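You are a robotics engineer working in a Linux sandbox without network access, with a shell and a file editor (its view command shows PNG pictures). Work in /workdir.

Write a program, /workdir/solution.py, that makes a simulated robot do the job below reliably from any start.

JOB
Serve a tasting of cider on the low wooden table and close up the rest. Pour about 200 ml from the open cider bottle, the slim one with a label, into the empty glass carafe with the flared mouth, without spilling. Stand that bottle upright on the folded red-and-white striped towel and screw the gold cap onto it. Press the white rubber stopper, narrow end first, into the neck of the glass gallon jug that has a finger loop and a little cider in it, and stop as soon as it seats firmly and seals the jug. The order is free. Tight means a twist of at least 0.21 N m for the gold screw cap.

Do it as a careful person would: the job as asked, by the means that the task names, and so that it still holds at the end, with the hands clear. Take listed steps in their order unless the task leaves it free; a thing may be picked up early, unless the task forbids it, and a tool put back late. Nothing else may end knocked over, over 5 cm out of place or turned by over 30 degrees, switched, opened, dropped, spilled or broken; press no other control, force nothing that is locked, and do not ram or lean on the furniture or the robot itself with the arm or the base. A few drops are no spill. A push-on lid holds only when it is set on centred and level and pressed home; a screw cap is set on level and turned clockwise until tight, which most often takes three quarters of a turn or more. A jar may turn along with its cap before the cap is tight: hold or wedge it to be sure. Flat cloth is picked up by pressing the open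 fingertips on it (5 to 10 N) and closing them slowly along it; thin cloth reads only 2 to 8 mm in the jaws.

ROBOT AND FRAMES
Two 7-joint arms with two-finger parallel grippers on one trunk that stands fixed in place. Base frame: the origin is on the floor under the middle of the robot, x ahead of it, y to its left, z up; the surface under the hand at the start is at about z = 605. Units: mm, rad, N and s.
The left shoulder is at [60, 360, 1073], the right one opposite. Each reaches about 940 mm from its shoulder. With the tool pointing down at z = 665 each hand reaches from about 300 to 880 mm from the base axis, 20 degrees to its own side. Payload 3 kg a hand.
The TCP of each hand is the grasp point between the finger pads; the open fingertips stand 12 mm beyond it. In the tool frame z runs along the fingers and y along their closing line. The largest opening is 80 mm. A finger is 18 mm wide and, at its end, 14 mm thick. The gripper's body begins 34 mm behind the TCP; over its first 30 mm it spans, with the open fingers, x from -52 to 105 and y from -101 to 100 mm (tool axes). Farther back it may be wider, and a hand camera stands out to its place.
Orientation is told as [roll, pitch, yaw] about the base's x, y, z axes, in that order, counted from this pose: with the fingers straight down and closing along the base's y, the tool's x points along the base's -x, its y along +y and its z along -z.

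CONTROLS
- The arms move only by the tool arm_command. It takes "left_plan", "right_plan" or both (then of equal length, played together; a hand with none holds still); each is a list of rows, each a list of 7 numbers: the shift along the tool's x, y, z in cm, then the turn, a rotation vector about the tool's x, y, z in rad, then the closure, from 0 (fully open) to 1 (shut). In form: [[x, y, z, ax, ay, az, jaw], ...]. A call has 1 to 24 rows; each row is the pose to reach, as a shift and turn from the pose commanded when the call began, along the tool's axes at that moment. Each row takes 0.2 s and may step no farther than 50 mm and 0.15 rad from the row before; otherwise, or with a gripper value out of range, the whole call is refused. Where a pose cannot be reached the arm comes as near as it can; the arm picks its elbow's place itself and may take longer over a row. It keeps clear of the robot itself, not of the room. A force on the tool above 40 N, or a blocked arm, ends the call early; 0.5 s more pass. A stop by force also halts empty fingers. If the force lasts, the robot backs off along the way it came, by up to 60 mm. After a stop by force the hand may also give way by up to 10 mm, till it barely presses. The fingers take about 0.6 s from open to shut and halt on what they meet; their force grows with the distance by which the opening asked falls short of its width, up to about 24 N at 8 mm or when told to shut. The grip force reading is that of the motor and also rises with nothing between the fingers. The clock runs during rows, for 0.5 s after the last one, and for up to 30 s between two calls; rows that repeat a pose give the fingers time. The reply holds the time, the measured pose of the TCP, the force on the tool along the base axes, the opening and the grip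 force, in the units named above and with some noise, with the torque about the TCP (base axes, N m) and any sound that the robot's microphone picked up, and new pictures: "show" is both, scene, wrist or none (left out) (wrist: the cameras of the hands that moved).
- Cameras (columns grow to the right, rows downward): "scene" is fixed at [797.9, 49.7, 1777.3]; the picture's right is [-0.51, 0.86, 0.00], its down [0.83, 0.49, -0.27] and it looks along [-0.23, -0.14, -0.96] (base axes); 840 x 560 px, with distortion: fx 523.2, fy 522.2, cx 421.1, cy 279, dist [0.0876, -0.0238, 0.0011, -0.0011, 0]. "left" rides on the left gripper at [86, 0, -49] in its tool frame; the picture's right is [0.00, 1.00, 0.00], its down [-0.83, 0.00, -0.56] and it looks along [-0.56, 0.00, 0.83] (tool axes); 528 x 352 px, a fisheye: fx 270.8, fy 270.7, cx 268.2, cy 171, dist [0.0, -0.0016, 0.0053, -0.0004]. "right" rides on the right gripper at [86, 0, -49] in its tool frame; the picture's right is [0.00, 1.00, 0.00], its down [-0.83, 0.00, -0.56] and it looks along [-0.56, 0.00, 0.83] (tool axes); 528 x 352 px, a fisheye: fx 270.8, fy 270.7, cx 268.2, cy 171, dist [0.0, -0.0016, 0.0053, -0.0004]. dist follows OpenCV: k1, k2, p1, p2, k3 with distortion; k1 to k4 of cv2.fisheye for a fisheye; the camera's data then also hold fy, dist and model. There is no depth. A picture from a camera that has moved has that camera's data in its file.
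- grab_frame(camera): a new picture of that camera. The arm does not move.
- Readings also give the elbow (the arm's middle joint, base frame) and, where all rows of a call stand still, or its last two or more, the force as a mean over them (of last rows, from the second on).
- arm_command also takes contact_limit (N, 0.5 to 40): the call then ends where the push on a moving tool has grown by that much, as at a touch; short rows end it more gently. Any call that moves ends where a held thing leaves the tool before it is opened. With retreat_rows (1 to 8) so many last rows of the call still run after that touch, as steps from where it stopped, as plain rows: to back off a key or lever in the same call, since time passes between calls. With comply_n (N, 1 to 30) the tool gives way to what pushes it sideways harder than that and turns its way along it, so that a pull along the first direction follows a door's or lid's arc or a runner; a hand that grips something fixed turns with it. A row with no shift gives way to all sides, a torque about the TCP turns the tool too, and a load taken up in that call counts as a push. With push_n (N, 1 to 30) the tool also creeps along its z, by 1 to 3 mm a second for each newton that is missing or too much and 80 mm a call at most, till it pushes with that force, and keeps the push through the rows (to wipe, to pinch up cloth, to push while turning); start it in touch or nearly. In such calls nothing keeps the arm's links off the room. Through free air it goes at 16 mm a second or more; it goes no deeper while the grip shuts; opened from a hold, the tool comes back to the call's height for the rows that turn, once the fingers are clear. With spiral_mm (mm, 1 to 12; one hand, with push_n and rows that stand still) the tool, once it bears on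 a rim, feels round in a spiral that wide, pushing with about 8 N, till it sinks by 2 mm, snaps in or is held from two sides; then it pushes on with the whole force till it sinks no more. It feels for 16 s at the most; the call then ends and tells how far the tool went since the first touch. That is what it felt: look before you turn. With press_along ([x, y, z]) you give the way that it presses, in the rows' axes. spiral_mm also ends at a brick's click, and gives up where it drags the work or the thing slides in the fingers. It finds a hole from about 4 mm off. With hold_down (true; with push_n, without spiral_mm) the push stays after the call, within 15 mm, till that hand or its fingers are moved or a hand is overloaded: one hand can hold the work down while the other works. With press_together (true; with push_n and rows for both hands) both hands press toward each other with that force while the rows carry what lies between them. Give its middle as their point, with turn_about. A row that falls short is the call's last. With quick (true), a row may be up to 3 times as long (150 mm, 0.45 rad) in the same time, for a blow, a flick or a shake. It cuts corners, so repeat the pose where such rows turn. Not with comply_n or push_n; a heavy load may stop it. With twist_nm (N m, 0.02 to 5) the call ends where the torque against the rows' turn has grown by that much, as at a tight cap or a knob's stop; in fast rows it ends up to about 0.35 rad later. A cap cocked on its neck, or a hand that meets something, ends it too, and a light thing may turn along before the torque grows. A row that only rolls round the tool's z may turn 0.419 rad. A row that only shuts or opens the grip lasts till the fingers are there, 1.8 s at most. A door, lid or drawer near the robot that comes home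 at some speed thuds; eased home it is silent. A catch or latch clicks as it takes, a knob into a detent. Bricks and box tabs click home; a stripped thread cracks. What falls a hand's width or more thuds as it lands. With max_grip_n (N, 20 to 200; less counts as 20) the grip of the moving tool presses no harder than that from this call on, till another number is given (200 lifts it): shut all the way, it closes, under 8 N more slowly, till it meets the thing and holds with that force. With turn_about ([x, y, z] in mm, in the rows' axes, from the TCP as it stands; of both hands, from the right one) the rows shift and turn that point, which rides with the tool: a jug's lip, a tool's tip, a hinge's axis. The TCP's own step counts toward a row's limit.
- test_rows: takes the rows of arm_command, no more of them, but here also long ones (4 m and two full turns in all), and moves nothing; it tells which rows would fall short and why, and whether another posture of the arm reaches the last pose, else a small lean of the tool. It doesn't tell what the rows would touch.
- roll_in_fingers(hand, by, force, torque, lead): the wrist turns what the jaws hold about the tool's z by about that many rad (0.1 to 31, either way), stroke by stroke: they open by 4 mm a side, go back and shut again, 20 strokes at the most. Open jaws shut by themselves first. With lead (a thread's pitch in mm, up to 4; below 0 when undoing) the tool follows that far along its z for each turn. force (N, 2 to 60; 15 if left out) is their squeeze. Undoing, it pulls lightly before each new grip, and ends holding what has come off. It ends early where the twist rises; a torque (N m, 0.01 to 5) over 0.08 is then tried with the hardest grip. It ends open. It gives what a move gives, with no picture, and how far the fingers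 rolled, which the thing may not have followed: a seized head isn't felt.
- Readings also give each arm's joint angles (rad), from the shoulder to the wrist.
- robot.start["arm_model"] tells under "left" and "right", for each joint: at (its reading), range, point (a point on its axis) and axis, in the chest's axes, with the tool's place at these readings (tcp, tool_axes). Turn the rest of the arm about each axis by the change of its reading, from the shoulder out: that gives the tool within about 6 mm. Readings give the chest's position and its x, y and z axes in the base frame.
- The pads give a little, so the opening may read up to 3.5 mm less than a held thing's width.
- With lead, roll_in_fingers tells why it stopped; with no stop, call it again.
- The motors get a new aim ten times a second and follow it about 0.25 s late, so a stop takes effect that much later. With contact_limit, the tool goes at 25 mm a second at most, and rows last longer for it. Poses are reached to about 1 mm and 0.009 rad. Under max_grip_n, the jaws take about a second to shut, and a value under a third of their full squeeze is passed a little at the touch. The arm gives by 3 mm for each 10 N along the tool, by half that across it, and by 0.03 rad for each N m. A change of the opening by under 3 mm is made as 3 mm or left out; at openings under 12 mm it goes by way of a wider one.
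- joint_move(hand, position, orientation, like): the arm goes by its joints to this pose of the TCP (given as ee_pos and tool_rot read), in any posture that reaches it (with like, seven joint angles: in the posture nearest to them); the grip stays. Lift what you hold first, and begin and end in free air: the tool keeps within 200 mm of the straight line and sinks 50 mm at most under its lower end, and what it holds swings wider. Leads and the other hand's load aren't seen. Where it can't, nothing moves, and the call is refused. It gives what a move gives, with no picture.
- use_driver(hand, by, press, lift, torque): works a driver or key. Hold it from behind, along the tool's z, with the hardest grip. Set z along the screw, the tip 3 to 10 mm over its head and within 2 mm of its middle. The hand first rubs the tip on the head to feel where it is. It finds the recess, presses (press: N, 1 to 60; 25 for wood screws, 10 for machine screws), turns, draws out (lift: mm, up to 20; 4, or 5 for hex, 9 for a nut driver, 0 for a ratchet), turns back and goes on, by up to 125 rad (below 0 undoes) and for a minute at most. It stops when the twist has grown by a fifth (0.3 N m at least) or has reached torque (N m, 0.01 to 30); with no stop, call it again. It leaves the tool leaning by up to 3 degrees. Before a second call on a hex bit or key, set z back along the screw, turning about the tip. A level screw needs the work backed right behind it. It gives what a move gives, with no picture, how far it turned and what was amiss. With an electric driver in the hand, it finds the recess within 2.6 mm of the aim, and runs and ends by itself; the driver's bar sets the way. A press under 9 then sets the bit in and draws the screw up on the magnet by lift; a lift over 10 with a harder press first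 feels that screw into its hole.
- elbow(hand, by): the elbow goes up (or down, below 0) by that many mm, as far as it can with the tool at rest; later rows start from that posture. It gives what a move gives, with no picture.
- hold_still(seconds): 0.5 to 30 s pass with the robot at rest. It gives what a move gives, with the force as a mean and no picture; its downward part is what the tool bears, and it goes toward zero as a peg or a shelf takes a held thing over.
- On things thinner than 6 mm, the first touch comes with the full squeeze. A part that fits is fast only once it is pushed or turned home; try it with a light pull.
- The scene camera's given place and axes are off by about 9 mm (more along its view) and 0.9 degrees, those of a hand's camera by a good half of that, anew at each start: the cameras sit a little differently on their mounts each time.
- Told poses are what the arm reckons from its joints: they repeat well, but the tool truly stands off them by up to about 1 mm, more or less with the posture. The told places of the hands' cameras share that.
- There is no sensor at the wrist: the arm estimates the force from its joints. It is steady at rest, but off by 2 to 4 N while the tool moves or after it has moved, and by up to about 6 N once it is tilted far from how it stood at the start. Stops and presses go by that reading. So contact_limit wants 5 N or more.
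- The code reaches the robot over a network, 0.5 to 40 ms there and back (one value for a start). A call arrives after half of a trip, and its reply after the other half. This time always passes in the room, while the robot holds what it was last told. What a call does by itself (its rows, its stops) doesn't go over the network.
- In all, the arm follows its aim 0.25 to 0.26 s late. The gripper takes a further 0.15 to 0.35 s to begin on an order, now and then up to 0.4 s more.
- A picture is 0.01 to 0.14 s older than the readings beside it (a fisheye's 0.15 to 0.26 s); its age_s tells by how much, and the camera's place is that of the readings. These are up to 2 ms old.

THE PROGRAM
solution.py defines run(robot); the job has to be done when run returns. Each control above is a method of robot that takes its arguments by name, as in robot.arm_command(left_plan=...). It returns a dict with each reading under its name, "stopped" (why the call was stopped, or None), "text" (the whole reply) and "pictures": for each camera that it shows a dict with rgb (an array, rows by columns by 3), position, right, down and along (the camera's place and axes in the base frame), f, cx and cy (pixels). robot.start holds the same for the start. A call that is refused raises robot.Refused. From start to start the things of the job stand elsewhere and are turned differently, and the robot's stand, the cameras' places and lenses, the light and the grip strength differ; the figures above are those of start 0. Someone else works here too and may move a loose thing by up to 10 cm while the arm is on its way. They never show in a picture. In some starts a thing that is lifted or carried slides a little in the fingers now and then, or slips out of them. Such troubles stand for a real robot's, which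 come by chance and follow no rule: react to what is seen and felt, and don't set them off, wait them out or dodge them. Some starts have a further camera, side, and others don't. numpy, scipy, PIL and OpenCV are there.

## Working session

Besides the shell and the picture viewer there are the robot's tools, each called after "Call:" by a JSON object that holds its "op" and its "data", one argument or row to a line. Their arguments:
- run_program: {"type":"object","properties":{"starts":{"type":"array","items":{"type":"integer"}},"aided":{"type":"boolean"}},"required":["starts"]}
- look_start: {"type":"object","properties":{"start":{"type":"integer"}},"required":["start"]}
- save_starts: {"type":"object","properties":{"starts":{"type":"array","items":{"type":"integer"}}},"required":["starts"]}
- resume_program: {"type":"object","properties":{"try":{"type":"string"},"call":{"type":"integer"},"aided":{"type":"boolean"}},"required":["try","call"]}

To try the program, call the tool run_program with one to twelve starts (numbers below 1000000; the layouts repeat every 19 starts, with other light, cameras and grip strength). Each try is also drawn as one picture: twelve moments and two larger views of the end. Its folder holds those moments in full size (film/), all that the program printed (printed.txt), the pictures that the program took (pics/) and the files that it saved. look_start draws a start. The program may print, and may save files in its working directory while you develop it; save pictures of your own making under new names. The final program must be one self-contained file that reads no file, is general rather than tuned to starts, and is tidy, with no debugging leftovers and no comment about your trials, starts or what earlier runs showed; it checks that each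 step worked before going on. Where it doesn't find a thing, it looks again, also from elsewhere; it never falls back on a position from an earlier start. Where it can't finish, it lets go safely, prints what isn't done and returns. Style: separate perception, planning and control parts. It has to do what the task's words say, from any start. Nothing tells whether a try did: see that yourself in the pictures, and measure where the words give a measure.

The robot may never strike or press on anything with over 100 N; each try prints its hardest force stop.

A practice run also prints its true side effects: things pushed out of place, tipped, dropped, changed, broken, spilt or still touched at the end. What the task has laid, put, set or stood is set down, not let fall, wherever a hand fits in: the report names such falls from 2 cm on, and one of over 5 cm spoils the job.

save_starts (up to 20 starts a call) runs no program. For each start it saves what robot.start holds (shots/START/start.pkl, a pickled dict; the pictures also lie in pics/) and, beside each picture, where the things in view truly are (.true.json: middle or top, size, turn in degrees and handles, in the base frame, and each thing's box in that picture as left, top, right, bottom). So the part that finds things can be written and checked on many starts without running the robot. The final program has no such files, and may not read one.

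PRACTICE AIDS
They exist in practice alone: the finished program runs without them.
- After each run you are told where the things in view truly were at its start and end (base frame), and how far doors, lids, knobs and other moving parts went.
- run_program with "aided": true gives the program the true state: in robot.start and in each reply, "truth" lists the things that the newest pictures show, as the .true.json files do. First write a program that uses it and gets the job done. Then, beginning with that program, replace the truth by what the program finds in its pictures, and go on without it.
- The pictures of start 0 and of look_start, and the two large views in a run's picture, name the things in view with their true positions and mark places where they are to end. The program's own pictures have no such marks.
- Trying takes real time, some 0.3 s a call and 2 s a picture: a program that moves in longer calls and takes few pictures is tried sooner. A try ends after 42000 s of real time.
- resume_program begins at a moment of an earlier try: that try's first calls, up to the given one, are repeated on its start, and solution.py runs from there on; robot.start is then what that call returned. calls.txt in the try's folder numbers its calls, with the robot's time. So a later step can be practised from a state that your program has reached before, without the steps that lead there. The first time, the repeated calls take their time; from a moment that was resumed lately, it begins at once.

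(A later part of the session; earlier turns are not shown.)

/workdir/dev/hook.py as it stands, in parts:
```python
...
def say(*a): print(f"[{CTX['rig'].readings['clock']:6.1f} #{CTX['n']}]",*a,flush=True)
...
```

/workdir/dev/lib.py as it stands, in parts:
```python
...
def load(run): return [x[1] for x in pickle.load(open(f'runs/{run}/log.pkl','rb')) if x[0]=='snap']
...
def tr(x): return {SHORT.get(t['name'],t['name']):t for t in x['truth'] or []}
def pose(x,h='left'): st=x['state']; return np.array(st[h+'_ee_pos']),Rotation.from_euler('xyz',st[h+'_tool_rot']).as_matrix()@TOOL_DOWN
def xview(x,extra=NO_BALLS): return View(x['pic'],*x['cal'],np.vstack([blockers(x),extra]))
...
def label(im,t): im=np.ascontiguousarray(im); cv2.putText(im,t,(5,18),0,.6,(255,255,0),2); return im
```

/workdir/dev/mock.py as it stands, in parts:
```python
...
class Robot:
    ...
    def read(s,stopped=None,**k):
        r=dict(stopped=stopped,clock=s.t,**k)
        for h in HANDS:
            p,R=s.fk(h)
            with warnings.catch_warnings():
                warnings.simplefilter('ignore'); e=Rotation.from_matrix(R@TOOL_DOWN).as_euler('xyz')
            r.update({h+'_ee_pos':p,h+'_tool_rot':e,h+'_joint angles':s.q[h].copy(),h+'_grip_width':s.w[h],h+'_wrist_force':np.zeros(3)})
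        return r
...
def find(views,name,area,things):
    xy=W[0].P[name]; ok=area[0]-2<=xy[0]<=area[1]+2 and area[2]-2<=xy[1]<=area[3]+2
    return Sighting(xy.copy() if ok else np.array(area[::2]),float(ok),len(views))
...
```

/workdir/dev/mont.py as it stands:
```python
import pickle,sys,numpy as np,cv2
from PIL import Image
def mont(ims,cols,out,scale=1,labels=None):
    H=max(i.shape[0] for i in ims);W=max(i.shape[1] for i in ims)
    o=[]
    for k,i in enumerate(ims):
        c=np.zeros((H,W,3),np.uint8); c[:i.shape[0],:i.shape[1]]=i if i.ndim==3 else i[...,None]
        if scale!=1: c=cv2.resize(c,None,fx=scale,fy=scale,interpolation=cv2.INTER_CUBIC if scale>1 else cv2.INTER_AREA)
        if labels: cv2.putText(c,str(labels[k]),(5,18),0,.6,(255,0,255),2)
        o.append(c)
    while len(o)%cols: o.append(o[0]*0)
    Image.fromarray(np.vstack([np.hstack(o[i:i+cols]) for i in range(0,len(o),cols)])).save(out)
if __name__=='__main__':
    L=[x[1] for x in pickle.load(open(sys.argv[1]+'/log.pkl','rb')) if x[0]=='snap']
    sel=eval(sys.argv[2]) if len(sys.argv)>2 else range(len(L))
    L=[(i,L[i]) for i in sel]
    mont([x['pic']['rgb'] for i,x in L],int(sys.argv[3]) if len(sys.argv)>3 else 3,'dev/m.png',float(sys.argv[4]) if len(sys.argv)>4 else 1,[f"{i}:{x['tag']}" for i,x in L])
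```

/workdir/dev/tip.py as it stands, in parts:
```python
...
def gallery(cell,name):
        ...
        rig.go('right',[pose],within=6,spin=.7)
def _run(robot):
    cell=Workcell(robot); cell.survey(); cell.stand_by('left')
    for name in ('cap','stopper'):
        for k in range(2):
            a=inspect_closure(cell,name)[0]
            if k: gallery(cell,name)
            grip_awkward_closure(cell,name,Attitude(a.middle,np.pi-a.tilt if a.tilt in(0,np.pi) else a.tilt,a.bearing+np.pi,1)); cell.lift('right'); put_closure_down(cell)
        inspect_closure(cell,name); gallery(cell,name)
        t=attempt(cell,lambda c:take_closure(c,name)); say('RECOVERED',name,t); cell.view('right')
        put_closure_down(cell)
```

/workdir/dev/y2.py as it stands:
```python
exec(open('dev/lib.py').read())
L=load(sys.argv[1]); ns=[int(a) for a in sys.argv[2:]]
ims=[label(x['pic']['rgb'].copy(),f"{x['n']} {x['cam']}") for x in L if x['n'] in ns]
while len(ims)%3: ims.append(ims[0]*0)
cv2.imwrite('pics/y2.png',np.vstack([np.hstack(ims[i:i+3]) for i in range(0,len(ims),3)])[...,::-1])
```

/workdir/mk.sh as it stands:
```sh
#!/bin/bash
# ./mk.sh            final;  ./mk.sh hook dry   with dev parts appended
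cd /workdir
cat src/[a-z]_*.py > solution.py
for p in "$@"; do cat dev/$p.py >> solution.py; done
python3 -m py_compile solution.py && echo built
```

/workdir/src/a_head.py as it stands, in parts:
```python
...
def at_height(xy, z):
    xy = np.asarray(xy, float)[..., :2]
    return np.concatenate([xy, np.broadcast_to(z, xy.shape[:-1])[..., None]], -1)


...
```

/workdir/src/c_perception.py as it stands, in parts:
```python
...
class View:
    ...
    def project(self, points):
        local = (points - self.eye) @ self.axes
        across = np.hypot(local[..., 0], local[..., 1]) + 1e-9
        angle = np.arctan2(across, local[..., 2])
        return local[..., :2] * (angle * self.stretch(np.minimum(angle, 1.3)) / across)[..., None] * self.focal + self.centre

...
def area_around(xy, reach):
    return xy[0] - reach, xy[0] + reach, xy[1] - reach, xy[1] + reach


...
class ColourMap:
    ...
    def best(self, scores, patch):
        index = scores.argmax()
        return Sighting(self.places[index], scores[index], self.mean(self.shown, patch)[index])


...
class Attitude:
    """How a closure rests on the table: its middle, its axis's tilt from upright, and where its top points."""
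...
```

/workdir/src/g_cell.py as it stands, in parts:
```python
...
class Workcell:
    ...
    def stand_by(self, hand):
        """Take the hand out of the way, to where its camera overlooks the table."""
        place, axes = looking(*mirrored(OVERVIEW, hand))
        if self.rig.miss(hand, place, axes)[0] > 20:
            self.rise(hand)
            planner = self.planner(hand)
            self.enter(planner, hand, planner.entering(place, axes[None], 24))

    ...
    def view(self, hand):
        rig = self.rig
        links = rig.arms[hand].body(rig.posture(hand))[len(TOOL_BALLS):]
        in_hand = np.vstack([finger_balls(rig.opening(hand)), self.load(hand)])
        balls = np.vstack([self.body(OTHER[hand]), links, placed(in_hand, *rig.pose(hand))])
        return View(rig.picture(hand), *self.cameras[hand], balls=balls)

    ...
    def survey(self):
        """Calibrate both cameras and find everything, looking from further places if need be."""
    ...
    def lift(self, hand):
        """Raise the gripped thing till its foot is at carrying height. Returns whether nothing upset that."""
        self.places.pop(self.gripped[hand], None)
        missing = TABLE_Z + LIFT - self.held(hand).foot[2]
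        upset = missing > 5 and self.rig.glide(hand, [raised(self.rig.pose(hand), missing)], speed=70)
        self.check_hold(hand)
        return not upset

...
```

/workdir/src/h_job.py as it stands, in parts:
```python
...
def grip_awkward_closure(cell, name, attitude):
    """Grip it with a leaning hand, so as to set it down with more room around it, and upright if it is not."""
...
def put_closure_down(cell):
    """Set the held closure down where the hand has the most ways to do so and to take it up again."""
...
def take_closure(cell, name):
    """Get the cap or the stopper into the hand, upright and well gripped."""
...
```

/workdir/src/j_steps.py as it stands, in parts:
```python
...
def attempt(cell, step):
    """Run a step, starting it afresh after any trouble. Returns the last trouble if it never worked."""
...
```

```bash
cd /workdir && cat runs/024_start105/printed.txt | cut -c1-260 | tail -40; echo ======; cat runs/024_start108/printed.txt | cut -c1-260 | tail -40; python3 dev/y2.py 024_start108 63 64 65 66 67 68 69 70 71 72 73 74 75 76 77 78
```

```text
[   7.1 #4] TRUE bottle None -> [468. 199. 745.] tilt 0 [605.0, 885.0] tcp [ 580.  324. 1092.] [ 400. -480. 1150.] view<settled_view<sweep<survey
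[   7.1 #4] TRUE carafe None -> [572.  57. 730.] tilt 0 [605.0, 855.0] tcp [ 580.  324. 1092.] [ 400. -480. 1150.] view<settled_view<sweep<survey
[   7.1 #4] TRUE towel None -> [786. 260. 613.] tilt 0 [605.0, 622.0] tcp [ 580.  324. 1092.] [ 400. -480. 1150.] view<settled_view<sweep<survey
[   7.1 #4] TRUE jug None -> [ 614. -291.  757.] tilt 0 [605.0, 910.0] tcp [ 580.  324. 1092.] [ 400. -480. 1150.] view<settled_view<sweep<survey
[  51.2 #33] survey {'carboy': [968.5, -67.2], 'jug': [614.8, -291.2], 'carafe': [571.5, 56.0], 'bottle': [467.5, 197.5], 'towel': [782.0, 256.0], 'stopper': [430.0, -82.5], 'cap': [450.0, 80.0]} cpu 21.2
[  81.1 #41] TRUE cap None -> [450.  80. 613.] tilt 0 [605.0, 621.0] tcp [ 557.  345. 1124.] [ 450.   80. 1000.] view<review<inspect_closure
[  81.1 #41] TRUE stopper None -> [430. -80. 622.] tilt 0 [605.0, 638.0] tcp [ 557.  345. 1124.] [ 450.   80. 1000.] view<review<inspect_closure
[  84.7 #45] confirm ('cap', array([447. ,  79.5]), np.float32(1.0)) cpu 0.0
[  84.7 #45] closure_attitude ('cap', array([449.  ,  79.5 , 612.75]), array([ 0., -8.]), 0.73) cpu 0.2
[  84.7 #45] truth [450.0, 80.0, 613.0] 0 -90.0 [0. 0. 1.]
[  88.0 #48] confirm ('cap', array([448.5,  79. ]), np.float32(1.02)) cpu 0.0
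[  88.0 #48] closure_attitude ('cap', array([450.  ,  80.  , 612.75]), array([180., -11.]), 0.72) cpu 0.2
[  88.0 #48] truth [450.0, 80.0, 613.0] 0 -90.0 [0. 0. 1.]
[ 108.8 #58] take_hold ('cap', True, 31.5, 34.4, array([449.7,  80.7, 622. ])) cpu 0.0
[ 110.5 #60] TRUE hold cap [3.5 0.9 8.3] tilt 0 z [651.0, 667.0]
[ 110.5 #60] slide_of_closure ('cap', np.float64(6.2)) cpu 0.0
[ 125.8 #65] arm_command glide<lower<put_closure_down STOP stopped in row 17 (right hand): the force on the tool changed by as much as was asked; the HEARD None [ 557.   345.2 1124.1] [ 426.  -229.8  624. ] {}
[ 127.0 #66] arm_command glide<lower<put_closure_down STOP stopped in row 3 (right hand): the force on the tool changed by as much as was asked; the  HEARD None [ 557.   345.1 1124.1] [ 425.7 -229.8  623.8] {}
[ 127.0 #66] lower (True, array([ 425.7, -229.8,  623.8])) cpu 0.0
[ 127.0 #67] release cap [0.33 0.92 0.2 ] [ 425.7 -229.8  623.8] [ 0.3 -0.4  2.5]
[ 130.6 #70] put_closure_down  cpu 1.5
[ 138.4 #76] seems_moved cap cpu 0.1
Traceback (most recent call last):
  File "solution.py", line 2063, in run
    try: _run(robot)
         ~~~~^^^^^^^
  File "solution.py", line 2101, in _run
    a=inspect_closure(cell,name)[0]
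      ~~~~~~~~~~~~~~~^^^^^^^^^^^
  File "solution.py", line 1467, in inspect_closure
    cell.review(*cell.free_hands())
    ~~~~~~~~~~~^^^^^^^^^^^^^^^^^^^^
  File "solution.py", line 1346, in review
    raise Trouble(f"the {' and the '.join(sorted(self.doubted))} did not stay in place")
<run_path>.Trouble: the cap did not stay in place
[ 138.4 #76] END
======
[   7.7 #4] TRUE bottle None -> [419. 205. 745.] tilt 0 [605.0, 885.0] tcp [ 580.  324. 1092.] [ 400. -480. 1150.] view<settled_view<sweep<survey
[   7.7 #4] TRUE carafe None -> [578.  87. 730.] tilt 0 [605.0, 855.0] tcp [ 580.  324. 1092.] [ 400. -480. 1150.] view<settled_view<sweep<survey
[   7.7 #4] TRUE towel None -> [702. 287. 613.] tilt 0 [605.0, 622.0] tcp [ 580.  324. 1092.] [ 400. -480. 1150.] view<settled_view<sweep<survey
[   7.7 #4] TRUE jug None -> [ 547. -111.  757.] tilt 0 [605.0, 910.0] tcp [ 580.  324. 1092.] [ 400. -480. 1150.] view<settled_view<sweep<survey
[  36.7 #23] TRUE carboy None -> [917. -68. 819.] tilt 0 [605.0, 1033.0] tcp [ 400.  480. 1150.] [ 591. -107. 1055.] view<settled_view<sweep<survey
[  52.0 #33] survey {'carboy': [916.2, -68.0], 'jug': [547.8, -112.0], 'carafe': [578.0, 86.5], 'bottle': [419.5, 205.0], 'towel': [702.0, 284.0], 'stopper': [377.5, -80.0], 'cap': [400.0, 80.0]} cpu 21.8
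[  78.2 #39] TRUE cap None -> [400.  80. 613.] tilt 0 [605.0, 621.0] tcp [ 557.  345. 1124.] [ 400.   80. 1000.] view<review<inspect_closure
[  78.2 #39] TRUE stopper None -> [380. -80. 622.] tilt 0 [605.0, 638.0] tcp [ 557.  345. 1124.] [ 400.   80. 1000.] view<review<inspect_closure
[  81.7 #43] confirm ('cap', array([402.,  82.]), np.float32(0.99)) cpu 0.0
[  81.7 #43] closure_attitude ('cap', array([400.5 ,  80.5 , 612.75]), array([0., 8.]), 0.72) cpu 0.2
[  81.7 #43] truth [400.0, 80.0, 613.0] 0 -90.0 [0. 0. 1.]
[  85.0 #46] confirm ('cap', array([402.5,  82.5]), np.float32(1.02)) cpu 0.0
[  85.0 #46] closure_attitude ('cap', array([400.5 ,  80.5 , 612.75]), array([0., 0.]), 0.74) cpu 0.2
[  85.0 #46] truth [400.0, 80.0, 613.0] 0 -90.0 [0. 0. 1.]
[ 103.3 #56] take_hold ('cap', True, 31.5, 23.2, array([401.1,  80. , 621. ])) cpu 0.0
[ 105.0 #58] TRUE hold cap [ 1.8 -0.3  8.3] tilt 0 z [652.0, 669.0]
[ 105.0 #58] slide_of_closure ('cap', np.float64(-3.8)) cpu 0.0
[ 122.8 #65] arm_command glide<lower<put_closure_down STOP stopped in row 17 (right hand): the force on the tool changed by as much as was asked; the HEARD None [ 556.7  345.1 1123.6] [ 425.8 -275.3  624.3] {}
[ 124.0 #66] arm_command glide<lower<put_closure_down STOP stopped in row 3 (right hand): the force on the tool changed by as much as was asked; the  HEARD None [ 556.8  345.1 1123.6] [ 424.6 -275.2  624.3] {}
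[ 124.0 #66] lower (True, array([ 424.6, -275.2,  624.3])) cpu 0.0
[ 124.0 #67] release cap [ 0.75 -0.63  0.19] [ 424.6 -275.2  624.3] [-0.4 -0.1  1.3]
[ 125.9 #69] TRUE cap [ 419. -270.  623.] -> [ 451. -285.  613.] tilt 180 [605.0, 621.0] tcp [ 557.  345. 1124.] [ 424. -275.  624.] view<let_go<put_closure_down
[ 127.8 #70] put_closure_down  cpu 1.5
[ 134.9 #76] seems_moved cap cpu 0.0
Traceback (most recent call last):
  File "solution.py", line 2063, in run
    try: _run(robot)
         ~~~~^^^^^^^
  File "solution.py", line 2101, in _run
    a=inspect_closure(cell,name)[0]
      ~~~~~~~~~~~~~~~^^^^^^^^^^^
  File "solution.py", line 1467, in inspect_closure
    cell.review(*cell.free_hands())
    ~~~~~~~~~~~^^^^^^^^^^^^^^^^^^^^
  File "solution.py", line 1346, in review
    raise Trouble(f"the {' and the '.join(sorted(self.doubted))} did not stay in place")
<run_path>.Trouble: the cap did not stay in place
[ 134.9 #76] END
```

View /workdir/pics/y2.png

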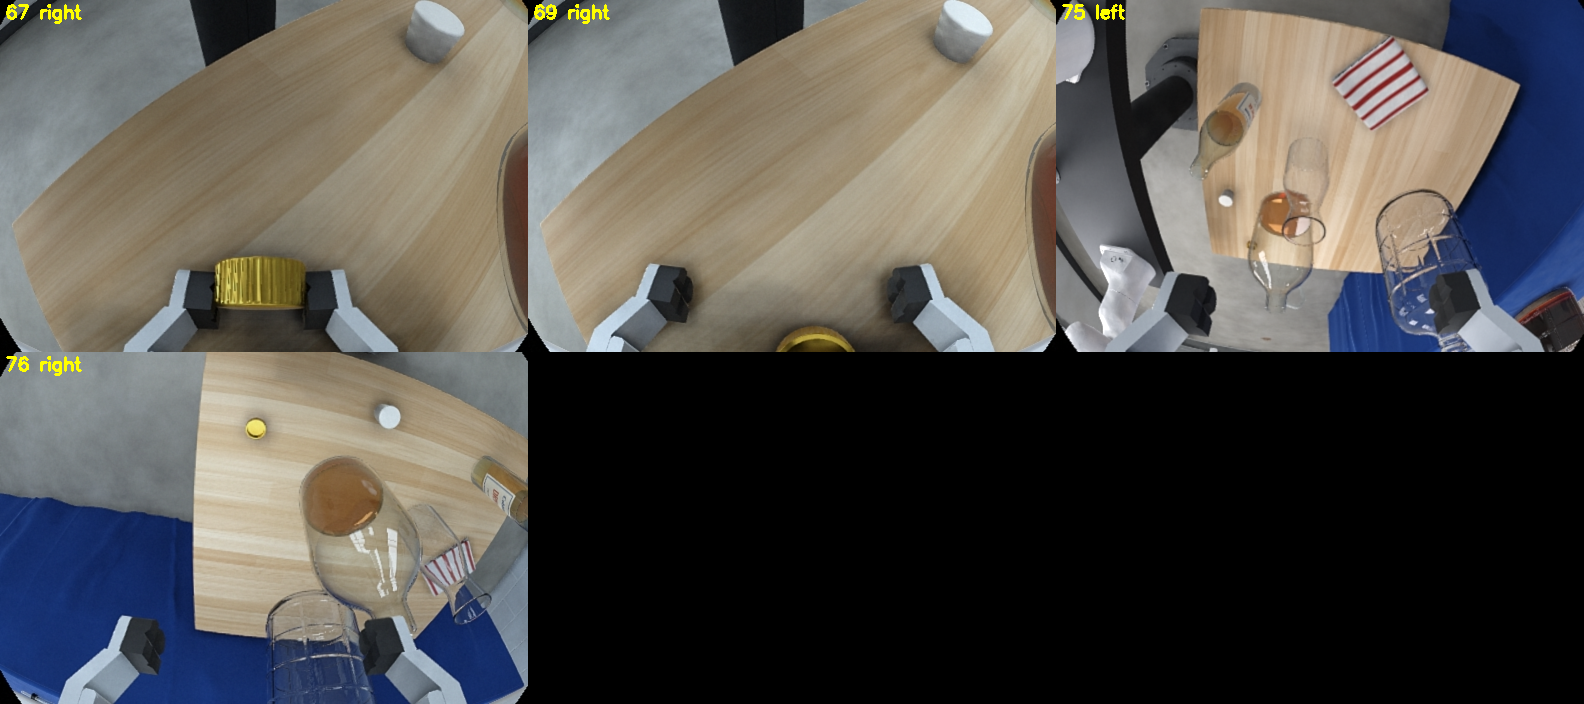

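```bash
cd /workdir && python3 - <<'E'
s=open('dev/tip.py').read()
i=s.index('def _run(robot):')
s=s[:i]+'''_ic=inspect_closure
def inspect_closure(cell,name):
    r=_ic(cell,name)
    if r[0].tilt: gallery(cell,name)
    return r
def _run(robot):
    cell=Workcell(robot); cell.survey(); cell.stand_by('left')
    def tip(name):
        def step(c):
            a=inspect_closure(c,name)[0]
            grip_awkward_closure(c,name,Attitude(a.middle,np.pi-a.tilt if a.tilt in(0,np.pi) else a.tilt,a.bearing+np.pi,1)); c.lift('right'); put_closure_down(c)
        say('TIPPED',name,attempt(cell,step))
    for name,n in (('cap',1),('stopper',2)):
        for k in range(n): tip(name)
        say('RECOVERED',name,attempt(cell,lambda c:take_closure(c,name))); cell.view('right')
        attempt(cell,empty_hands)
'''
open('dev/tip.py','w').write(s)
E
./mk.sh hook tip
```

```text
built
```

Call:
{"op": "run_program", "data": {
  "starts": [105,108],
  "aided": true
}}

```text
start 105: the program ran to its end; ended at 636 s after 403 calls; force stops 0; side effects: none; picture: runs/025_start105/film.png
truly, at the start (base frame, mm): dry cider bottle middle [468.0, 199.0, 745.0], turned -60.0 degrees; carafe middle [572.0, 57.0, 730.0], turned 96.0 degrees; folded tea towel middle [786.0, 260.0, 613.0], turned 78.0 degrees; gallon jug with bung middle [614.0, -291.0, 757.0], turned -117.0 degrees
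truly, at the end (base frame, mm): dry cider bottle middle [468.0, 199.0, 745.0], turned -60.0 degrees; carafe middle [572.0, 57.0, 730.0], turned 96.0 degrees; folded tea towel middle [786.0, 260.0, 613.0], turned 78.0 degrees; gallon jug with bung middle [614.0, -291.0, 757.0], turned -117.0 degrees; rubber bung middle [426.0, -50.0, 622.0], turned -141.0 degrees; gold screw cap middle [424.0, -184.0, 613.0], turned 126.0 degrees
-0.86  0.13]
[ 576.0 #364] take_hold ('stopper', True, 36.4, 35.2, array([424.6, -49.3, 625.8])) cpu 0.0
[ 577.7 #366] TRUE hold stopper [ 1.2 -0.9  1.6] tilt 86 z [650.0, 707.0]
[ 577.7 #366] slide_of_closure ('stopper', np.float64(-6.3)) cpu 0.0
[ 592.8 #371] arm_command glide<lower<put_closure_down<take_closure<<lambda> STOP stopped in row 16 (right hand): the force on the tool changed by as much as was asked; the HEARD None [ 557.   345.  1123.7] [426.9 -95.6 623.9] {}
[ 593.9 #372] arm_command glide<lower<put_closure_down<take_closure<<lambda> STOP stopped in row 3 (right hand): the force on the tool changed by as much as was asked; the  HEARD None [ 557.   345.  1123.7] [425.9 -96.2 624.1] {}
[ 593.9 #372] lower (True, array([425.9, -96.2, 624.1])) cpu 0.0
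[ 593.9 #373] release stopper [ 0.02 -0.06  1.  ] [425.9 -96.2 624.1] [ 0.7 -0.3  1.7]
[ 595.6 #375] TRUE stopper [427. -98. 624.] -> [426. -96. 622.] tilt 0 [605.0, 638.0] tcp [ 557.  345. 1124.] [426. -96. 624.] view<let_go<put_closure_down<take_closure<<lambda>
[ 597.6 #376] put_closure_down  cpu 1.7
[ 607.4 #384] confirm ('stopper', array([429.5, -93. ]), np.float32(1.02)) cpu 0.0
[ 607.4 #384] closure_attitude ('stopper', array([426.  , -97.  , 621.25]), array([0., 4.]), 0.77) cpu 0.2
[ 607.4 #384] truth [426.0, -96.0, 622.0] 0 -121.0 [0. 0. 1.]
[ 610.8 #387] confirm ('stopper', array([430.5, -90. ]), np.float32(1.02)) cpu 0.0
[ 610.8 #387] closure_attitude ('stopper', array([425.  , -98.  , 621.25]), array([  0., -11.]), 0.77) cpu 0.2
[ 610.8 #387] truth [426.0, -96.0, 622.0] 0 -121.0 [0. 0. 1.]
[ 616.4 #390] take_hold ('stopper', True, 37.9, 35.3, array([425.5, -98. , 632.7])) cpu 0.0
[ 618.1 #392] TRUE hold stopper [-1.4  0.1 10.4] tilt 0 z [656.0, 690.0]
[ 618.1 #392] take_closure  cpu 9.8
[ 618.1 #392] RECOVERED stopper None
[ 630.9 #398] arm_command glide<lower<put_closure_down<empty_hands STOP stopped in row 13 (right hand): the force on the tool changed by as much as was asked; the HEARD None [ 557.   345.  1123.7] [424.2 -51.4 632.8] {}
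[ 632.2 #399] arm_command glide<lower<put_closure_down<empty_hands STOP stopped in row 4 (right hand): the force on the tool changed by as much as was asked; the  HEARD None [ 557.   345.1 1123.7] [424.5 -51.2 632.8] {}
[ 632.2 #399] lower (True, array([424.5, -51.2, 632.8])) cpu 0.0
[ 632.2 #400] release stopper [-0. -0.  1.] [424.5 -51.2 632.8] [0.3 1.2 0.9]
[ 636.2 #403] put_closure_down  cpu 1.9
[ 636.2 #403] empty_hands  cpu 1.9
[ 636.2 #403] END

start 108: the program ran to its end; ended at 588 s after 377 calls; force stops 0; side effects: none; picture: runs/025_start108/film.png
truly, at the start (base frame, mm): dry cider bottle middle [419.0, 205.0, 745.0], turned 73.0 degrees; carafe middle [578.0, 87.0, 730.0], turned 25.0 degrees; folded tea towel middle [702.0, 287.0, 613.0], turned -39.0 degrees; gallon jug with bung middle [547.0, -111.0, 757.0], turned -20.0 degrees; receiving carboy middle [917.0, -68.0, 819.0], turned -63.0 degrees
truly, at the end (base frame, mm): dry cider bottle middle [419.0, 205.0, 745.0], turned 73.0 degrees; carafe middle [578.0, 87.0, 730.0], turned 25.0 degrees; folded tea towel middle [702.0, 287.0, 613.0], turned -39.0 degrees; gallon jug with bung middle [547.0, -111.0, 757.0], turned -20.0 degrees; rubber bung middle [381.0, 40.0, 622.0], turned 32.0 degrees; gold screw cap middle [423.0, -276.0, 613.0], turned 131.0 degrees
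 519.4 #333] TRUE hold stopper [1.9 0.2 3. ] tilt 86 z [652.0, 702.0]
[ 519.4 #333] slide_of_closure ('stopper', np.float64(-6.3)) cpu 0.0
[ 537.8 #340] arm_command glide<lower<put_closure_down<take_closure<<lambda> STOP stopped in row 16 (right hand): the force on the tool changed by as much as was asked; the HEARD None [ 557.   345.  1123.7] [ 739.3 -274.5  624.6] {}
[ 539.1 #341] arm_command glide<lower<put_closure_down<take_closure<<lambda> STOP stopped in row 4 (right hand): the force on the tool changed by as much as was asked; the  HEARD None [ 557.   345.  1123.7] [ 739.2 -274.6  624.4] {}
[ 539.1 #341] lower (True, array([ 739.2, -274.6,  624.4])) cpu 0.0
[ 539.1 #342] TRUE hold stopper [ 4.3 -0.1  0.1] tilt 11 z [607.0, 649.0]
[ 539.1 #342] release stopper [0.05 0.04 1.  ] [ 739.2 -274.6  624.4] [-0.4  1.3  0.7]
[ 540.6 #344] TRUE stopper [ 741. -273.  628.] -> [ 739. -275.  622.] tilt 0 [605.0, 638.0] tcp [ 557.  345. 1124.] [ 739. -275.  624.] view<let_go<put_closure_down<take_closure<<lambda>
[ 542.5 #345] put_closure_down  cpu 1.8
[ 555.7 #355] confirm ('stopper', array([ 744.5, -275.5]), np.float32(1.02)) cpu 0.0
[ 555.7 #355] closure_attitude ('stopper', array([ 739.  , -276.  ,  621.25]), array([ 0., -4.]), 0.8) cpu 0.2
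[ 555.7 #355] truth [739.0, -275.0, 622.0] 0 23.0 [0. 0. 1.]
[ 559.0 #358] confirm ('stopper', array([ 746., -274.]), np.float32(1.02)) cpu 0.0
[ 559.0 #358] closure_attitude ('stopper', array([ 738.5 , -276.  ,  621.25]), array([ 0., -8.]), 0.77) cpu 0.2
[ 559.0 #358] truth [739.0, -275.0, 622.0] 0 23.0 [0. 0. 1.]
[ 565.9 #363] take_hold ('stopper', True, 39.5, 22.6, array([ 738.2, -276.5,  633. ])) cpu 0.0
[ 567.6 #365] TRUE hold stopper [-0.9  0.7 10.8] tilt 0 z [655.0, 689.0]
[ 567.6 #365] take_closure  cpu 5.5
[ 567.6 #365] RECOVERED stopper None
[ 583.7 #372] arm_command glide<lower<put_closure_down<empty_hands STOP stopped in row 12 (right hand): the force on the tool changed by as much as was asked; the HEARD None [ 557.1  345.  1123.7] [380.4  39.5 632.5] {}
[ 584.9 #373] arm_command glide<lower<put_closure_down<empty_hands STOP stopped in row 3 (right hand): the force on the tool changed by as much as was asked; the  HEARD None [ 557.1  345.  1123.7] [380.4  39.7 632.5] {}
[ 584.9 #373] lower (True, array([380.4,  39.7, 632.5])) cpu 0.0
[ 584.9 #374] release stopper [-0.   -0.01  1.  ] [380.4  39.7 632.5] [ 0.1 -2.3  0.2]
[ 588.3 #377] put_closure_down  cpu 1.8
[ 588.3 #377] empty_hands  cpu 1.8
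[ 588.3 #377] END
```

```bash
cd /workdir; for s in 105 108; do echo == $s; grep -E "closure_attitude|truth|afresh|RECOVERED|TIPPED|release|take_hold|!!" runs/025_start$s/printed.txt | cut -c1-170; done
```

```text
== 105
[  86.5 #45] closure_attitude ('cap', array([449.  ,  79.  , 612.75]), array([ 0., 11.]), 0.73) cpu 0.2
[  86.5 #45] truth [450.0, 80.0, 613.0] 0 -90.0 [0. 0. 1.]
[  89.7 #48] closure_attitude ('cap', array([450.  ,  79.5 , 612.75]), array([  0., -11.]), 0.7) cpu 0.2
[  89.7 #48] truth [450.0, 80.0, 613.0] 0 -90.0 [0. 0. 1.]
[ 112.0 #60] take_hold ('cap', True, 31.5, 34.8, array([449.6,  79.2, 621.5])) cpu 0.0
[ 130.2 #69] release cap [0.33 0.92 0.19] [ 424.3 -229.2  624. ] [ 0.  -0.9  5.3]
[ 134.1 #72] TIPPED cap None
[ 141.9 #78] !! take_closure the cap did not stay in place
Starting afresh: the cap did not stay in place.
[ 158.3 #92] closure_attitude ('cap', array([ 422.5 , -203.  ,  612.75]), array([  0., -11.]), 0.78) cpu 0.2
[ 158.3 #92] truth [424.0, -204.0, 613.0] 180 43.0 [-0. -0. -1.]
[ 161.6 #95] !! take_closure the stopper did not stay in place
Starting afresh: the stopper did not stay in place.
[ 178.3 #109] closure_attitude ('cap', array([ 423.5 , -203.5 ,  612.75]), array([0., 0.]), 0.77) cpu 0.2
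[ 178.3 #109] truth [424.0, -204.0, 613.0] 180 43.0 [-0. -0. -1.]
[ 181.7 #112] !! take_closure the stopper did not stay in place
Starting afresh: the stopper did not stay in place.
[ 199.6 #127] closure_attitude ('cap', array([ 423.  , -203.  ,  612.75]), array([0., 8.]), 0.77) cpu 0.2
[ 199.6 #127] truth [424.0, -204.0, 613.0] 180 43.0 [-0. -0. -1.]
[ 202.9 #130] closure_attitude ('cap', array([ 422.5 , -203.5 ,  612.75]), array([ 0., -8.]), 0.73) cpu 0.2
[ 202.9 #130] truth [424.0, -204.0, 613.0] 180 43.0 [-0. -0. -1.]
[ 238.8 #152] take_hold ('cap', True, 31.5, 35.4, array([ 422.4, -203. ,  621.6])) cpu 0.0
[ 259.4 #162] release cap [ 0.33  0.92 -0.2 ] [ 424.3 -184.7  623.4] [-0.1  0.1 -1.7]
[ 277.9 #176] closure_attitude ('cap', array([ 420. , -176.5,  620.6]), array([ 90., 251.]), 0.54) cpu 0.2
[ 277.9 #176] truth [422.0, -177.0, 621.0] 90 160.0 [0.32 0.95 0.  ]
[ 281.2 #179] closure_attitude ('cap', array([ 421.5, -177.5,  620.6]), array([ 90., 247.]), 0.72) cpu 0.2
[ 281.2 #179] truth [422.0, -177.0, 621.0] 90 160.0 [0.38 0.92 0.  ]
[ 323.9 #205] take_hold ('cap', True, 31.5, 34.6, array([ 421.4, -178. ,  624.2])) cpu 0.0
[ 341.8 #214] release cap [0.14 0.39 0.91] [ 425.2 -186.2  623.6] [1.2 0.  0.7]
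[ 360.1 #228] closure_attitude ('cap', array([ 427.5 , -193.  ,  612.75]), array([ 0., -8.]), 0.76) cpu 0.2
[ 360.1 #228] truth [428.0, -193.0, 613.0] 0 136.0 [0. 0. 1.]
[ 363.4 #231] closure_attitude ('cap', array([ 427.5 , -194.  ,  612.75]), array([ 0., -8.]), 0.72) cpu 0.2
[ 363.4 #231] truth [428.0, -193.0, 613.0] 0 136.0 [0. 0. 1.]
[ 370.9 #237] take_hold ('cap', True, 31.6, 34.9, array([ 427.2, -194. ,  619.9])) cpu 0.0
[ 372.6 #239] RECOVERED cap None
[ 387.4 #247] release cap [ 0. -0.  1.] [ 423.4 -185.3  620. ] [ 0.3 -0.7  0.7]
[ 400.4 #258] closure_attitude ('stopper', array([429.  , -79.5 , 621.25]), array([0., 8.]), 0.8) cpu 0.2
[ 400.4 #258] truth [430.0, -80.0, 622.0] 0 -90.0 [0. 0. 1.]
[ 403.8 #261] closure_attitude ('stopper', array([430.  , -81.  , 621.25]), array([ 0., 11.]), 0.77) cpu 0.2
[ 403.8 #261] truth [430.0, -80.0, 622.0] 0 -90.0 [0. 0. 1.]
[ 417.7 #267] take_hold ('stopper', True, 38.7, 35.4, array([430.5, -81.6, 625.1])) cpu 0.0
[ 436.5 #276] release stopper [-0.75  0.63  0.19] [425.6 -95.1 625.2] [ 0.2  1.3 -0.3]
[ 439.9 #279] TIPPED stopper None
[ 451.1 #288] closure_attitude ('stopper', array([429. , -91.5, 622.3]), array([ 83., 139.]), 0.7) cpu 0.2
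[ 451.1 #288] truth [429.0, -93.0, 624.0] 86 -126.0 [-0.75  0.65  0.13]
[ 454.4 #291] closure_attitude ('stopper', array([429. , -93. , 622.3]), array([ 83., 139.]), 0.78) cpu 0.2
[ 454.4 #291] truth [429.0, -93.0, 624.0] 86 -126.0 [-0.75  0.65  0.13]
[ 470.7 #299] take_hold ('stopper', True, 37.0, 34.9, array([428.6, -92.9, 626.1])) cpu 0.0
[ 489.0 #308] release stopper [-0.24  0.2  -0.95] [424.4 -51.5 625.2] [0.5 0.5 1.1]
[ 492.4 #311] TIPPED stopper None
[ 503.4 #320] closure_attitude ('stopper', array([424.  , -49.5 , 621.25]), array([180.,   8.]), 0.78) cpu 0.2
[ 503.4 #320] truth [424.0, -50.0, 622.0] 180 172.0 [-0. -0. -1.]
[ 506.7 #323] closure_attitude ('stopper', array([423.5 , -50.5 , 621.25]), array([180.,  11.]), 0.77) cpu 0.2
[ 506.7 #323] truth [424.0, -50.0, 622.0] 180 172.0 [-0. -0. -1.]
[ 524.8 #333] take_hold ('stopper', True, 36.1, 34.7, array([423.6, -50.8, 625.6])) cpu 0.0
[ 542.8 #342] release stopper [ 0.49 -0.85 -0.19] [425.7 -51.  628.9] [0.  0.9 0.2]
[ 557.0 #354] closure_attitude ('stopper', array([423. , -48.5, 622.3]), array([83., 30.]), 0.6) cpu 0.2
[ 557.0 #354] truth [425.0, -49.0, 624.0] 86 -147.0 [0.86 0.5  0.13]
[ 560.3 #357] closure_attitude ('stopper', array([424.5, -49. , 622.3]), array([ 83., 300.]), 0.58) cpu 0.2
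[ 560.3 #357] truth [425.0, -49.0, 624.0] 86 -147.0 [ 0.5  -0.86  0.13]
[ 576.0 #364] take_hold ('stopper', True, 36.4, 35.2, array([424.6, -49.3, 625.8])) cpu 0.0
[ 593.9 #373] release stopper [ 0.02 -0.06  1.  ] [425.9 -96.2 624.1] [ 0.7 -0.3  1.7]
[ 607.4 #384] closure_attitude ('stopper', array([426.  , -97.  , 621.25]), array([0., 4.]), 0.77) cpu 0.2
[ 607.4 #384] truth [426.0, -96.0, 622.0] 0 -121.0 [0. 0. 1.]
[ 610.8 #387] closure_attitude ('stopper', array([425.  , -98.  , 621.25]), array([  0., -11.]), 0.77) cpu 0.2
[ 610.8 #387] truth [426.0, -96.0, 622.0] 0 -121.0 [0. 0. 1.]
[ 616.4 #390] take_hold ('stopper', True, 37.9, 35.3, array([425.5, -98. , 632.7])) cpu 0.0
[ 618.1 #392] RECOVERED stopper None
[ 632.2 #400] release stopper [-0. -0.  1.] [424.5 -51.2 632.8] [0.3 1.2 0.9]
== 108
[  85.1 #43] closure_attitude ('cap', array([400.  ,  81.  , 612.75]), array([0., 0.]), 0.71) cpu 0.2
[  85.1 #43] truth [400.0, 80.0, 613.0] 0 -90.0 [0. 0. 1.]
[  88.4 #46] closure_attitude ('cap', array([400.5 ,  80.5 , 612.75]), array([  0., -11.]), 0.73) cpu 0.2
[  88.4 #46] truth [400.0, 80.0, 613.0] 0 -90.0 [0. 0. 1.]
[ 105.4 #55] take_hold ('cap', True, 31.7, 22.5, array([400.5,  79.9, 620.7])) cpu 0.0
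[ 124.8 #65] release cap [ 0.75 -0.63  0.2 ] [ 425.4 -274.4  624.4] [-0.3 -0.3  0.2]
[ 128.7 #68] TIPPED cap None
[ 135.8 #74] !! take_closure the cap did not stay in place
Starting afresh: the cap did not stay in place.
[ 151.8 #88] closure_attitude ('cap', array([ 437.5 , -293.  ,  612.75]), array([0., 0.]), 0.76) cpu 0.2
[ 151.8 #88] truth [437.0, -294.0, 613.0] 180 -61.0 [-0. -0. -1.]
[ 155.0 #91] closure_attitude ('cap', array([ 437.5 , -293.5 ,  612.75]), array([  0., -11.]), 0.76) cpu 0.2
[ 155.0 #91] truth [437.0, -294.0, 613.0] 180 -61.0 [-0. -0. -1.]
[ 187.4 #109] take_hold ('cap', True, 31.6, 22.8, array([ 437.2, -294.1,  621.2])) cpu 0.0
[ 209.3 #120] release cap [-0.33  0.92 -0.19] [ 425.6 -277.   624.1] [-0.1  0.9 -0.5]
[ 226.0 #133] closure_attitude ('cap', array([ 429. , -271. ,  620.6]), array([ 90., 289.]), 0.49) cpu 0.2
[ 226.0 #133] truth [428.0, -271.0, 621.0] 90 20.0 [-0.32  0.95  0.  ]
[ 229.3 #136] !! take_closure the stopper did not stay in place
Starting afresh: the stopper did not stay in place.
[ 245.6 #150] closure_attitude ('cap', array([ 427.5, -271. ,  620.6]), array([ 90., 289.]), 0.52) cpu 0.2
[ 245.6 #150] truth [428.0, -271.0, 621.0] 90 20.0 [-0.32  0.95  0.  ]
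[ 248.9 #153] !! take_closure the stopper did not stay in place
Starting afresh: the stopper did not stay in place.
[ 264.8 #167] closure_attitude ('cap', array([ 429. , -270.5,  620.6]), array([ 90., 289.]), 0.54) cpu 0.2
[ 264.8 #167] truth [428.0, -271.0, 621.0] 90 20.0 [-0.32  0.95  0.  ]
[ 268.1 #170] closure_attitude ('cap', array([ 428.5, -271.5,  620.6]), array([ 90., 289.]), 0.7) cpu 0.2
[ 268.1 #170] truth [428.0, -271.0, 621.0] 90 20.0 [-0.32  0.95  0.  ]
[ 299.6 #187] take_hold ('cap', True, 33.4, 22.7, array([ 428.2, -271.2,  624.5])) cpu 0.0
[ 317.5 #196] release cap [-0.2   0.16  0.97] [ 425.2 -275.2  623.8] [ 0.  -0.4 -0.5]
[ 331.0 #207] closure_attitude ('cap', array([ 423.  , -278.5 ,  612.75]), array([  0., -11.]), 0.76) cpu 0.2
[ 331.0 #207] truth [423.0, -278.0, 613.0] 0 -52.0 [0. 0. 1.]
[ 334.3 #210] closure_attitude ('cap', array([ 422.  , -279.  ,  612.75]), array([0., 0.]), 0.74) cpu 0.2
[ 334.3 #210] truth [423.0, -278.0, 613.0] 0 -52.0 [0. 0. 1.]
[ 341.1 #214] take_hold ('cap', True, 31.8, 22.5, array([ 421.8, -279.2,  618.6])) cpu 0.0
[ 342.8 #216] RECOVERED cap None
[ 362.8 #227] release cap [-0.    0.01  1.  ] [ 424.4 -276.1  624.2] [0.1 0.3 0.2]
Starting afresh: the stopper did not stay in place.
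[ 396.6 #255] closure_attitude ('stopper', array([380.  , -81.  , 621.25]), array([ 0., -8.]), 0.77) cpu 0.2
[ 396.6 #255] truth [380.0, -80.0, 622.0] 0 -90.0 [0. 0. 1.]
[ 399.8 #258] closure_attitude ('stopper', array([379.5 , -80.5 , 621.25]), array([ 0., 11.]), 0.69) cpu 0.2
[ 399.8 #258] truth [380.0, -80.0, 622.0] 0 -90.0 [0. 0. 1.]
[ 416.5 #267] take_hold ('stopper', True, 38.1, 23.1, array([379.1, -80.3, 625.2])) cpu 0.0
[ 434.3 #276] release stopper [-0.33 -0.92  0.2 ] [ 740.  -275.8  624.4] [-0.8  0.1  0.7]
[ 437.9 #279] TIPPED stopper None
[ 450.3 #289] closure_attitude ('stopper', array([ 737.5, -273.5,  622.3]), array([ 83., 247.]), 0.65) cpu 0.2
[ 450.3 #289] truth [736.0, -273.0, 624.0] 86 180.0 [-0.38 -0.92  0.13]
[ 453.6 #292] closure_attitude ('stopper', array([ 737.5, -272.5,  622.3]), array([ 83., 248.]), 0.65) cpu 0.2
[ 453.6 #292] truth [736.0, -273.0, 624.0] 86 180.0 [-0.38 -0.92  0.13]
[ 469.6 #300] take_hold ('stopper', True, 37.0, 22.8, array([ 737.7, -273. ,  626. ])) cpu 0.0
[ 485.2 #308] release stopper [-0.34 -0.93  0.14] [ 740.8 -275.2  626. ] [ 0.5 -0.1 -0.1]
[ 488.7 #311] TIPPED stopper None
[ 498.2 #319] closure_attitude ('stopper', array([ 740.5, -274. ,  622.3]), array([ 83., 251.]), 0.64) cpu 0.2
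[ 498.2 #319] truth [740.0, -276.0, 623.0] 86 177.0 [-0.32 -0.94  0.13]
[ 501.5 #322] closure_attitude ('stopper', array([ 741. , -274.5,  622.3]), array([ 83., 251.]), 0.7) cpu 0.2
[ 501.5 #322] truth [740.0, -276.0, 623.0] 86 177.0 [-0.32 -0.94  0.13]
[ 517.7 #331] take_hold ('stopper', True, 37.1, 23.4, array([ 741.7, -275.2,  626.6])) cpu 0.0
[ 539.1 #342] release stopper [0.05 0.04 1.  ] [ 739.2 -274.6  624.4] [-0.4  1.3  0.7]
[ 555.7 #355] closure_attitude ('stopper', array([ 739.  , -276.  ,  621.25]), array([ 0., -4.]), 0.8) cpu 0.2
[ 555.7 #355] truth [739.0, -275.0, 622.0] 0 23.0 [0. 0. 1.]
[ 559.0 #358] closure_attitude ('stopper', array([ 738.5 , -276.  ,  621.25]), array([ 0., -8.]), 0.77) cpu 0.2
[ 559.0 #358] truth [739.0, -275.0, 622.0] 0 23.0 [0. 0. 1.]
[ 565.9 #363] take_hold ('stopper', True, 39.5, 22.6, array([ 738.2, -276.5,  633. ])) cpu 0.0
[ 567.6 #365] RECOVERED stopper None
[ 584.9 #374] release stopper [-0.   -0.01  1.  ] [380.4  39.7 632.5] [ 0.1 -2.3  0.2]
```

```bash
cd /workdir && grep -E "locate|seems_moved" runs/025_start105/printed.txt runs/025_start108/printed.txt | cut -c1-150; cat > dev/z5.py <<'E'
exec(open('dev/lib.py').read())
ims=[]
for run,ns in (('025_start105',(95,112,130)),('025_start108',(136,153,91))):
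    for x in load(run):
        if x['n'] in ns:
            v=xview(x); t=tr(x); P=x['places']
            here=find([v],'stopper',area_around(P['stopper'],3.5),P); best=find([v],'stopper',area_around(P['stopper'],120),P)
            print(run,x['n'],P['stopper'],here,best)
            im=x['pic']['rgb'].copy()
            for xy,c in((P['stopper'],(255,0,255)),(best.xy,(0,255,0))):
                p=v.project(at_height(xy,621)); cv2.circle(im,tuple(p.astype(int)),3,c,-1)
            ims.append(label(im,f"{run} {x['n']}"))
cv2.imwrite('pics/y2.png',np.vstack([np.hstack(ims[i:i+3]) for i in range(0,len(ims),3)])[...,::-1])
E
python3 dev/z5.py
```

```text
runs/025_start105/printed.txt:[ 141.9 #78] seems_moved cap cpu 0.0
runs/025_start105/printed.txt:[ 150.1 #84] locate ('cap', array([ 422.5, -205. ])) cpu 0.2
runs/025_start105/printed.txt:[ 161.6 #95] seems_moved stopper cpu 0.0
runs/025_start105/printed.txt:[ 169.2 #100] TRUE carboy None -> [967. -69. 819.] tilt 0 [605.0, 1033.0] tcp [ 557.  345. 1124.] [ 624. -116.  946.] vi
runs/025_start105/printed.txt:[ 169.2 #100] locate ('stopper', array([420., -80.])) cpu 0.2
runs/025_start105/printed.txt:[ 181.7 #112] seems_moved stopper cpu 0.0
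runs/025_start105/printed.txt:[ 189.0 #117] locate ('stopper', array([420., -80.])) cpu 0.2
runs/025_start108/printed.txt:[ 135.8 #74] seems_moved cap cpu 0.0
runs/025_start108/printed.txt:[ 142.3 #79] locate ('cap', array([ 437.5, -295. ])) cpu 0.2
runs/025_start108/printed.txt:[ 229.3 #136] seems_moved stopper cpu 0.0
runs/025_start108/printed.txt:[ 236.7 #141] locate ('stopper', array([377.5, -70. ])) cpu 0.2
runs/025_start108/printed.txt:[ 248.9 #153] seems_moved stopper cpu 0.0
runs/025_start108/printed.txt:[ 256.1 #158] locate ('stopper', array([375., -70.])) cpu 0.3
runs/025_start108/printed.txt:[ 384.5 #243] seems_moved stopper cpu 0.0
runs/025_start108/printed.txt:[ 389.4 #247] locate ('stopper', array([387.5, -85. ])) cpu 0.3
025_start105 95 [430.  -82.5] Sighting(xy=array([429., -81.]), score=np.float32(0.13521005), shown=np.float32(1.0)) Sighting(xy=array([427.5, -55. ]), score=np.float32(0.9796958), shown=np.float32(1.0))
025_start105 112 [420. -80.] Sighting(xy=array([421.5, -78.5]), score=np.float32(0.19740942), shown=np.float32(1.0)) Sighting(xy=array([425., -55.]), score=np.float32(0.9759941), shown=np.float32(1.0))
025_start105 130 [420. -80.] Sighting(xy=array([421.5, -78.5]), score=np.float32(0.11046907), shown=np.float32(1.0)) Sighting(xy=array([430. , -52.5]), score=np.float32(0.9822275), shown=np.float32(1.0))
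025_start108 91 [377.5 -80. ] Sighting(xy=array([374. , -83.5]), score=np.float32(0.0), shown=np.float32(4.2483338e-17)) Sighting(xy=array([ 302.5, -200. ]), score=np.float32(0.38152012), shown=np.float32(1.0))
025_start108 136 [377.5 -80. ] Sighting(xy=array([379. , -78.5]), score=np.float32(0.103383765), shown=np.float32(1.0)) Sighting(xy=array([382.5, -45. ]), score=np.float32(0.96054506), shown=np.float32(1.0))
025_start108 153 [377.5 -70. ] Sighting(xy=array([379. , -68.5]), score=np.float32(0.3883985), shown=np.float32(1.0)) Sighting(xy=array([380., -45.]), score=np.float32(0.8896865), shown=np.float32(0.7241379))
```

View /workdir/pics/y2.png

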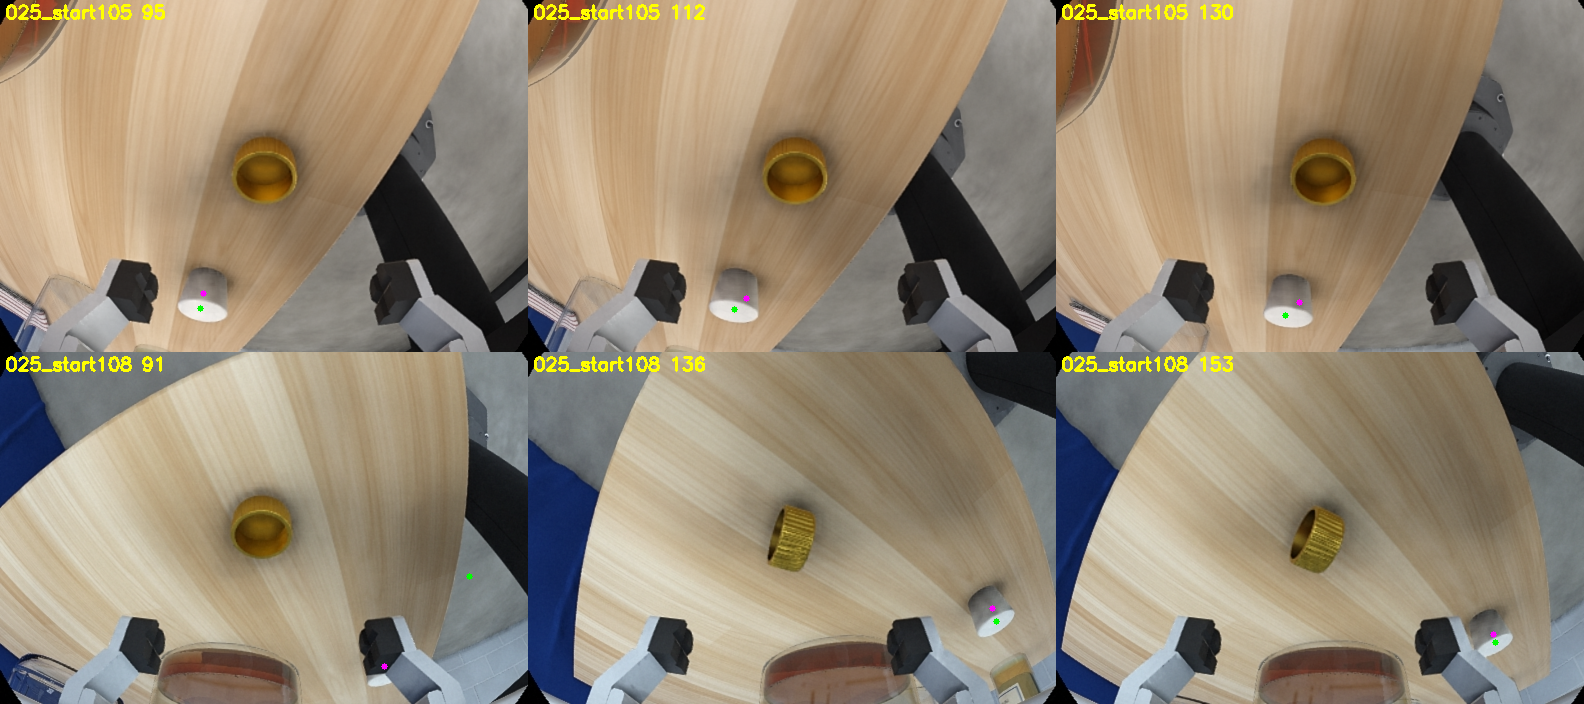

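```bash
cd /workdir && cat > dev/z6.py <<'E'
exec(open('dev/lib.py').read())
import pickle
D=[]
for run in [f'019_start{s}' for s in range(104,116)]+[f'018_start{s}' for s in range(100,104)]+['025_start105','025_start108']:
    for x in load(run):
        t=tr(x).get('cap')
        if x['cam']!='right' or not t or 'right' in x['gripped'] or not x.get('cal'): continue
        p=pose(x,'right')[0]
        if p[2]>760 or np.linalg.norm(p[:2]-t['centre'][:2])>30 or t['centre'][2]>630 or p[2]<660: continue
        D.append((run,x,t))
pickle.dump(D,open('dev/capviews.pkl','wb'))
ims=[]
for run,x,t in D:
    v=xview(x); c=v.project(np.array(t['centre'],float)).astype(int)
    im=cv2.resize(x['pic']['rgb'][max(c[1]-50,0):c[1]+50,max(c[0]-50,0):c[0]+50],(200,200),interpolation=cv2.INTER_CUBIC)
    ims.append(label(im,f"{run[-3:]} {x['n']} {t['tilt']}"))
while len(ims)%8: ims.append(ims[0]*0)
cv2.imwrite('pics/y2.png',np.vstack([np.hstack(ims[i:i+8]) for i in range(0,len(ims),8)])[...,::-1])
E
python3 dev/z6.py
```

```text
(no output)
```

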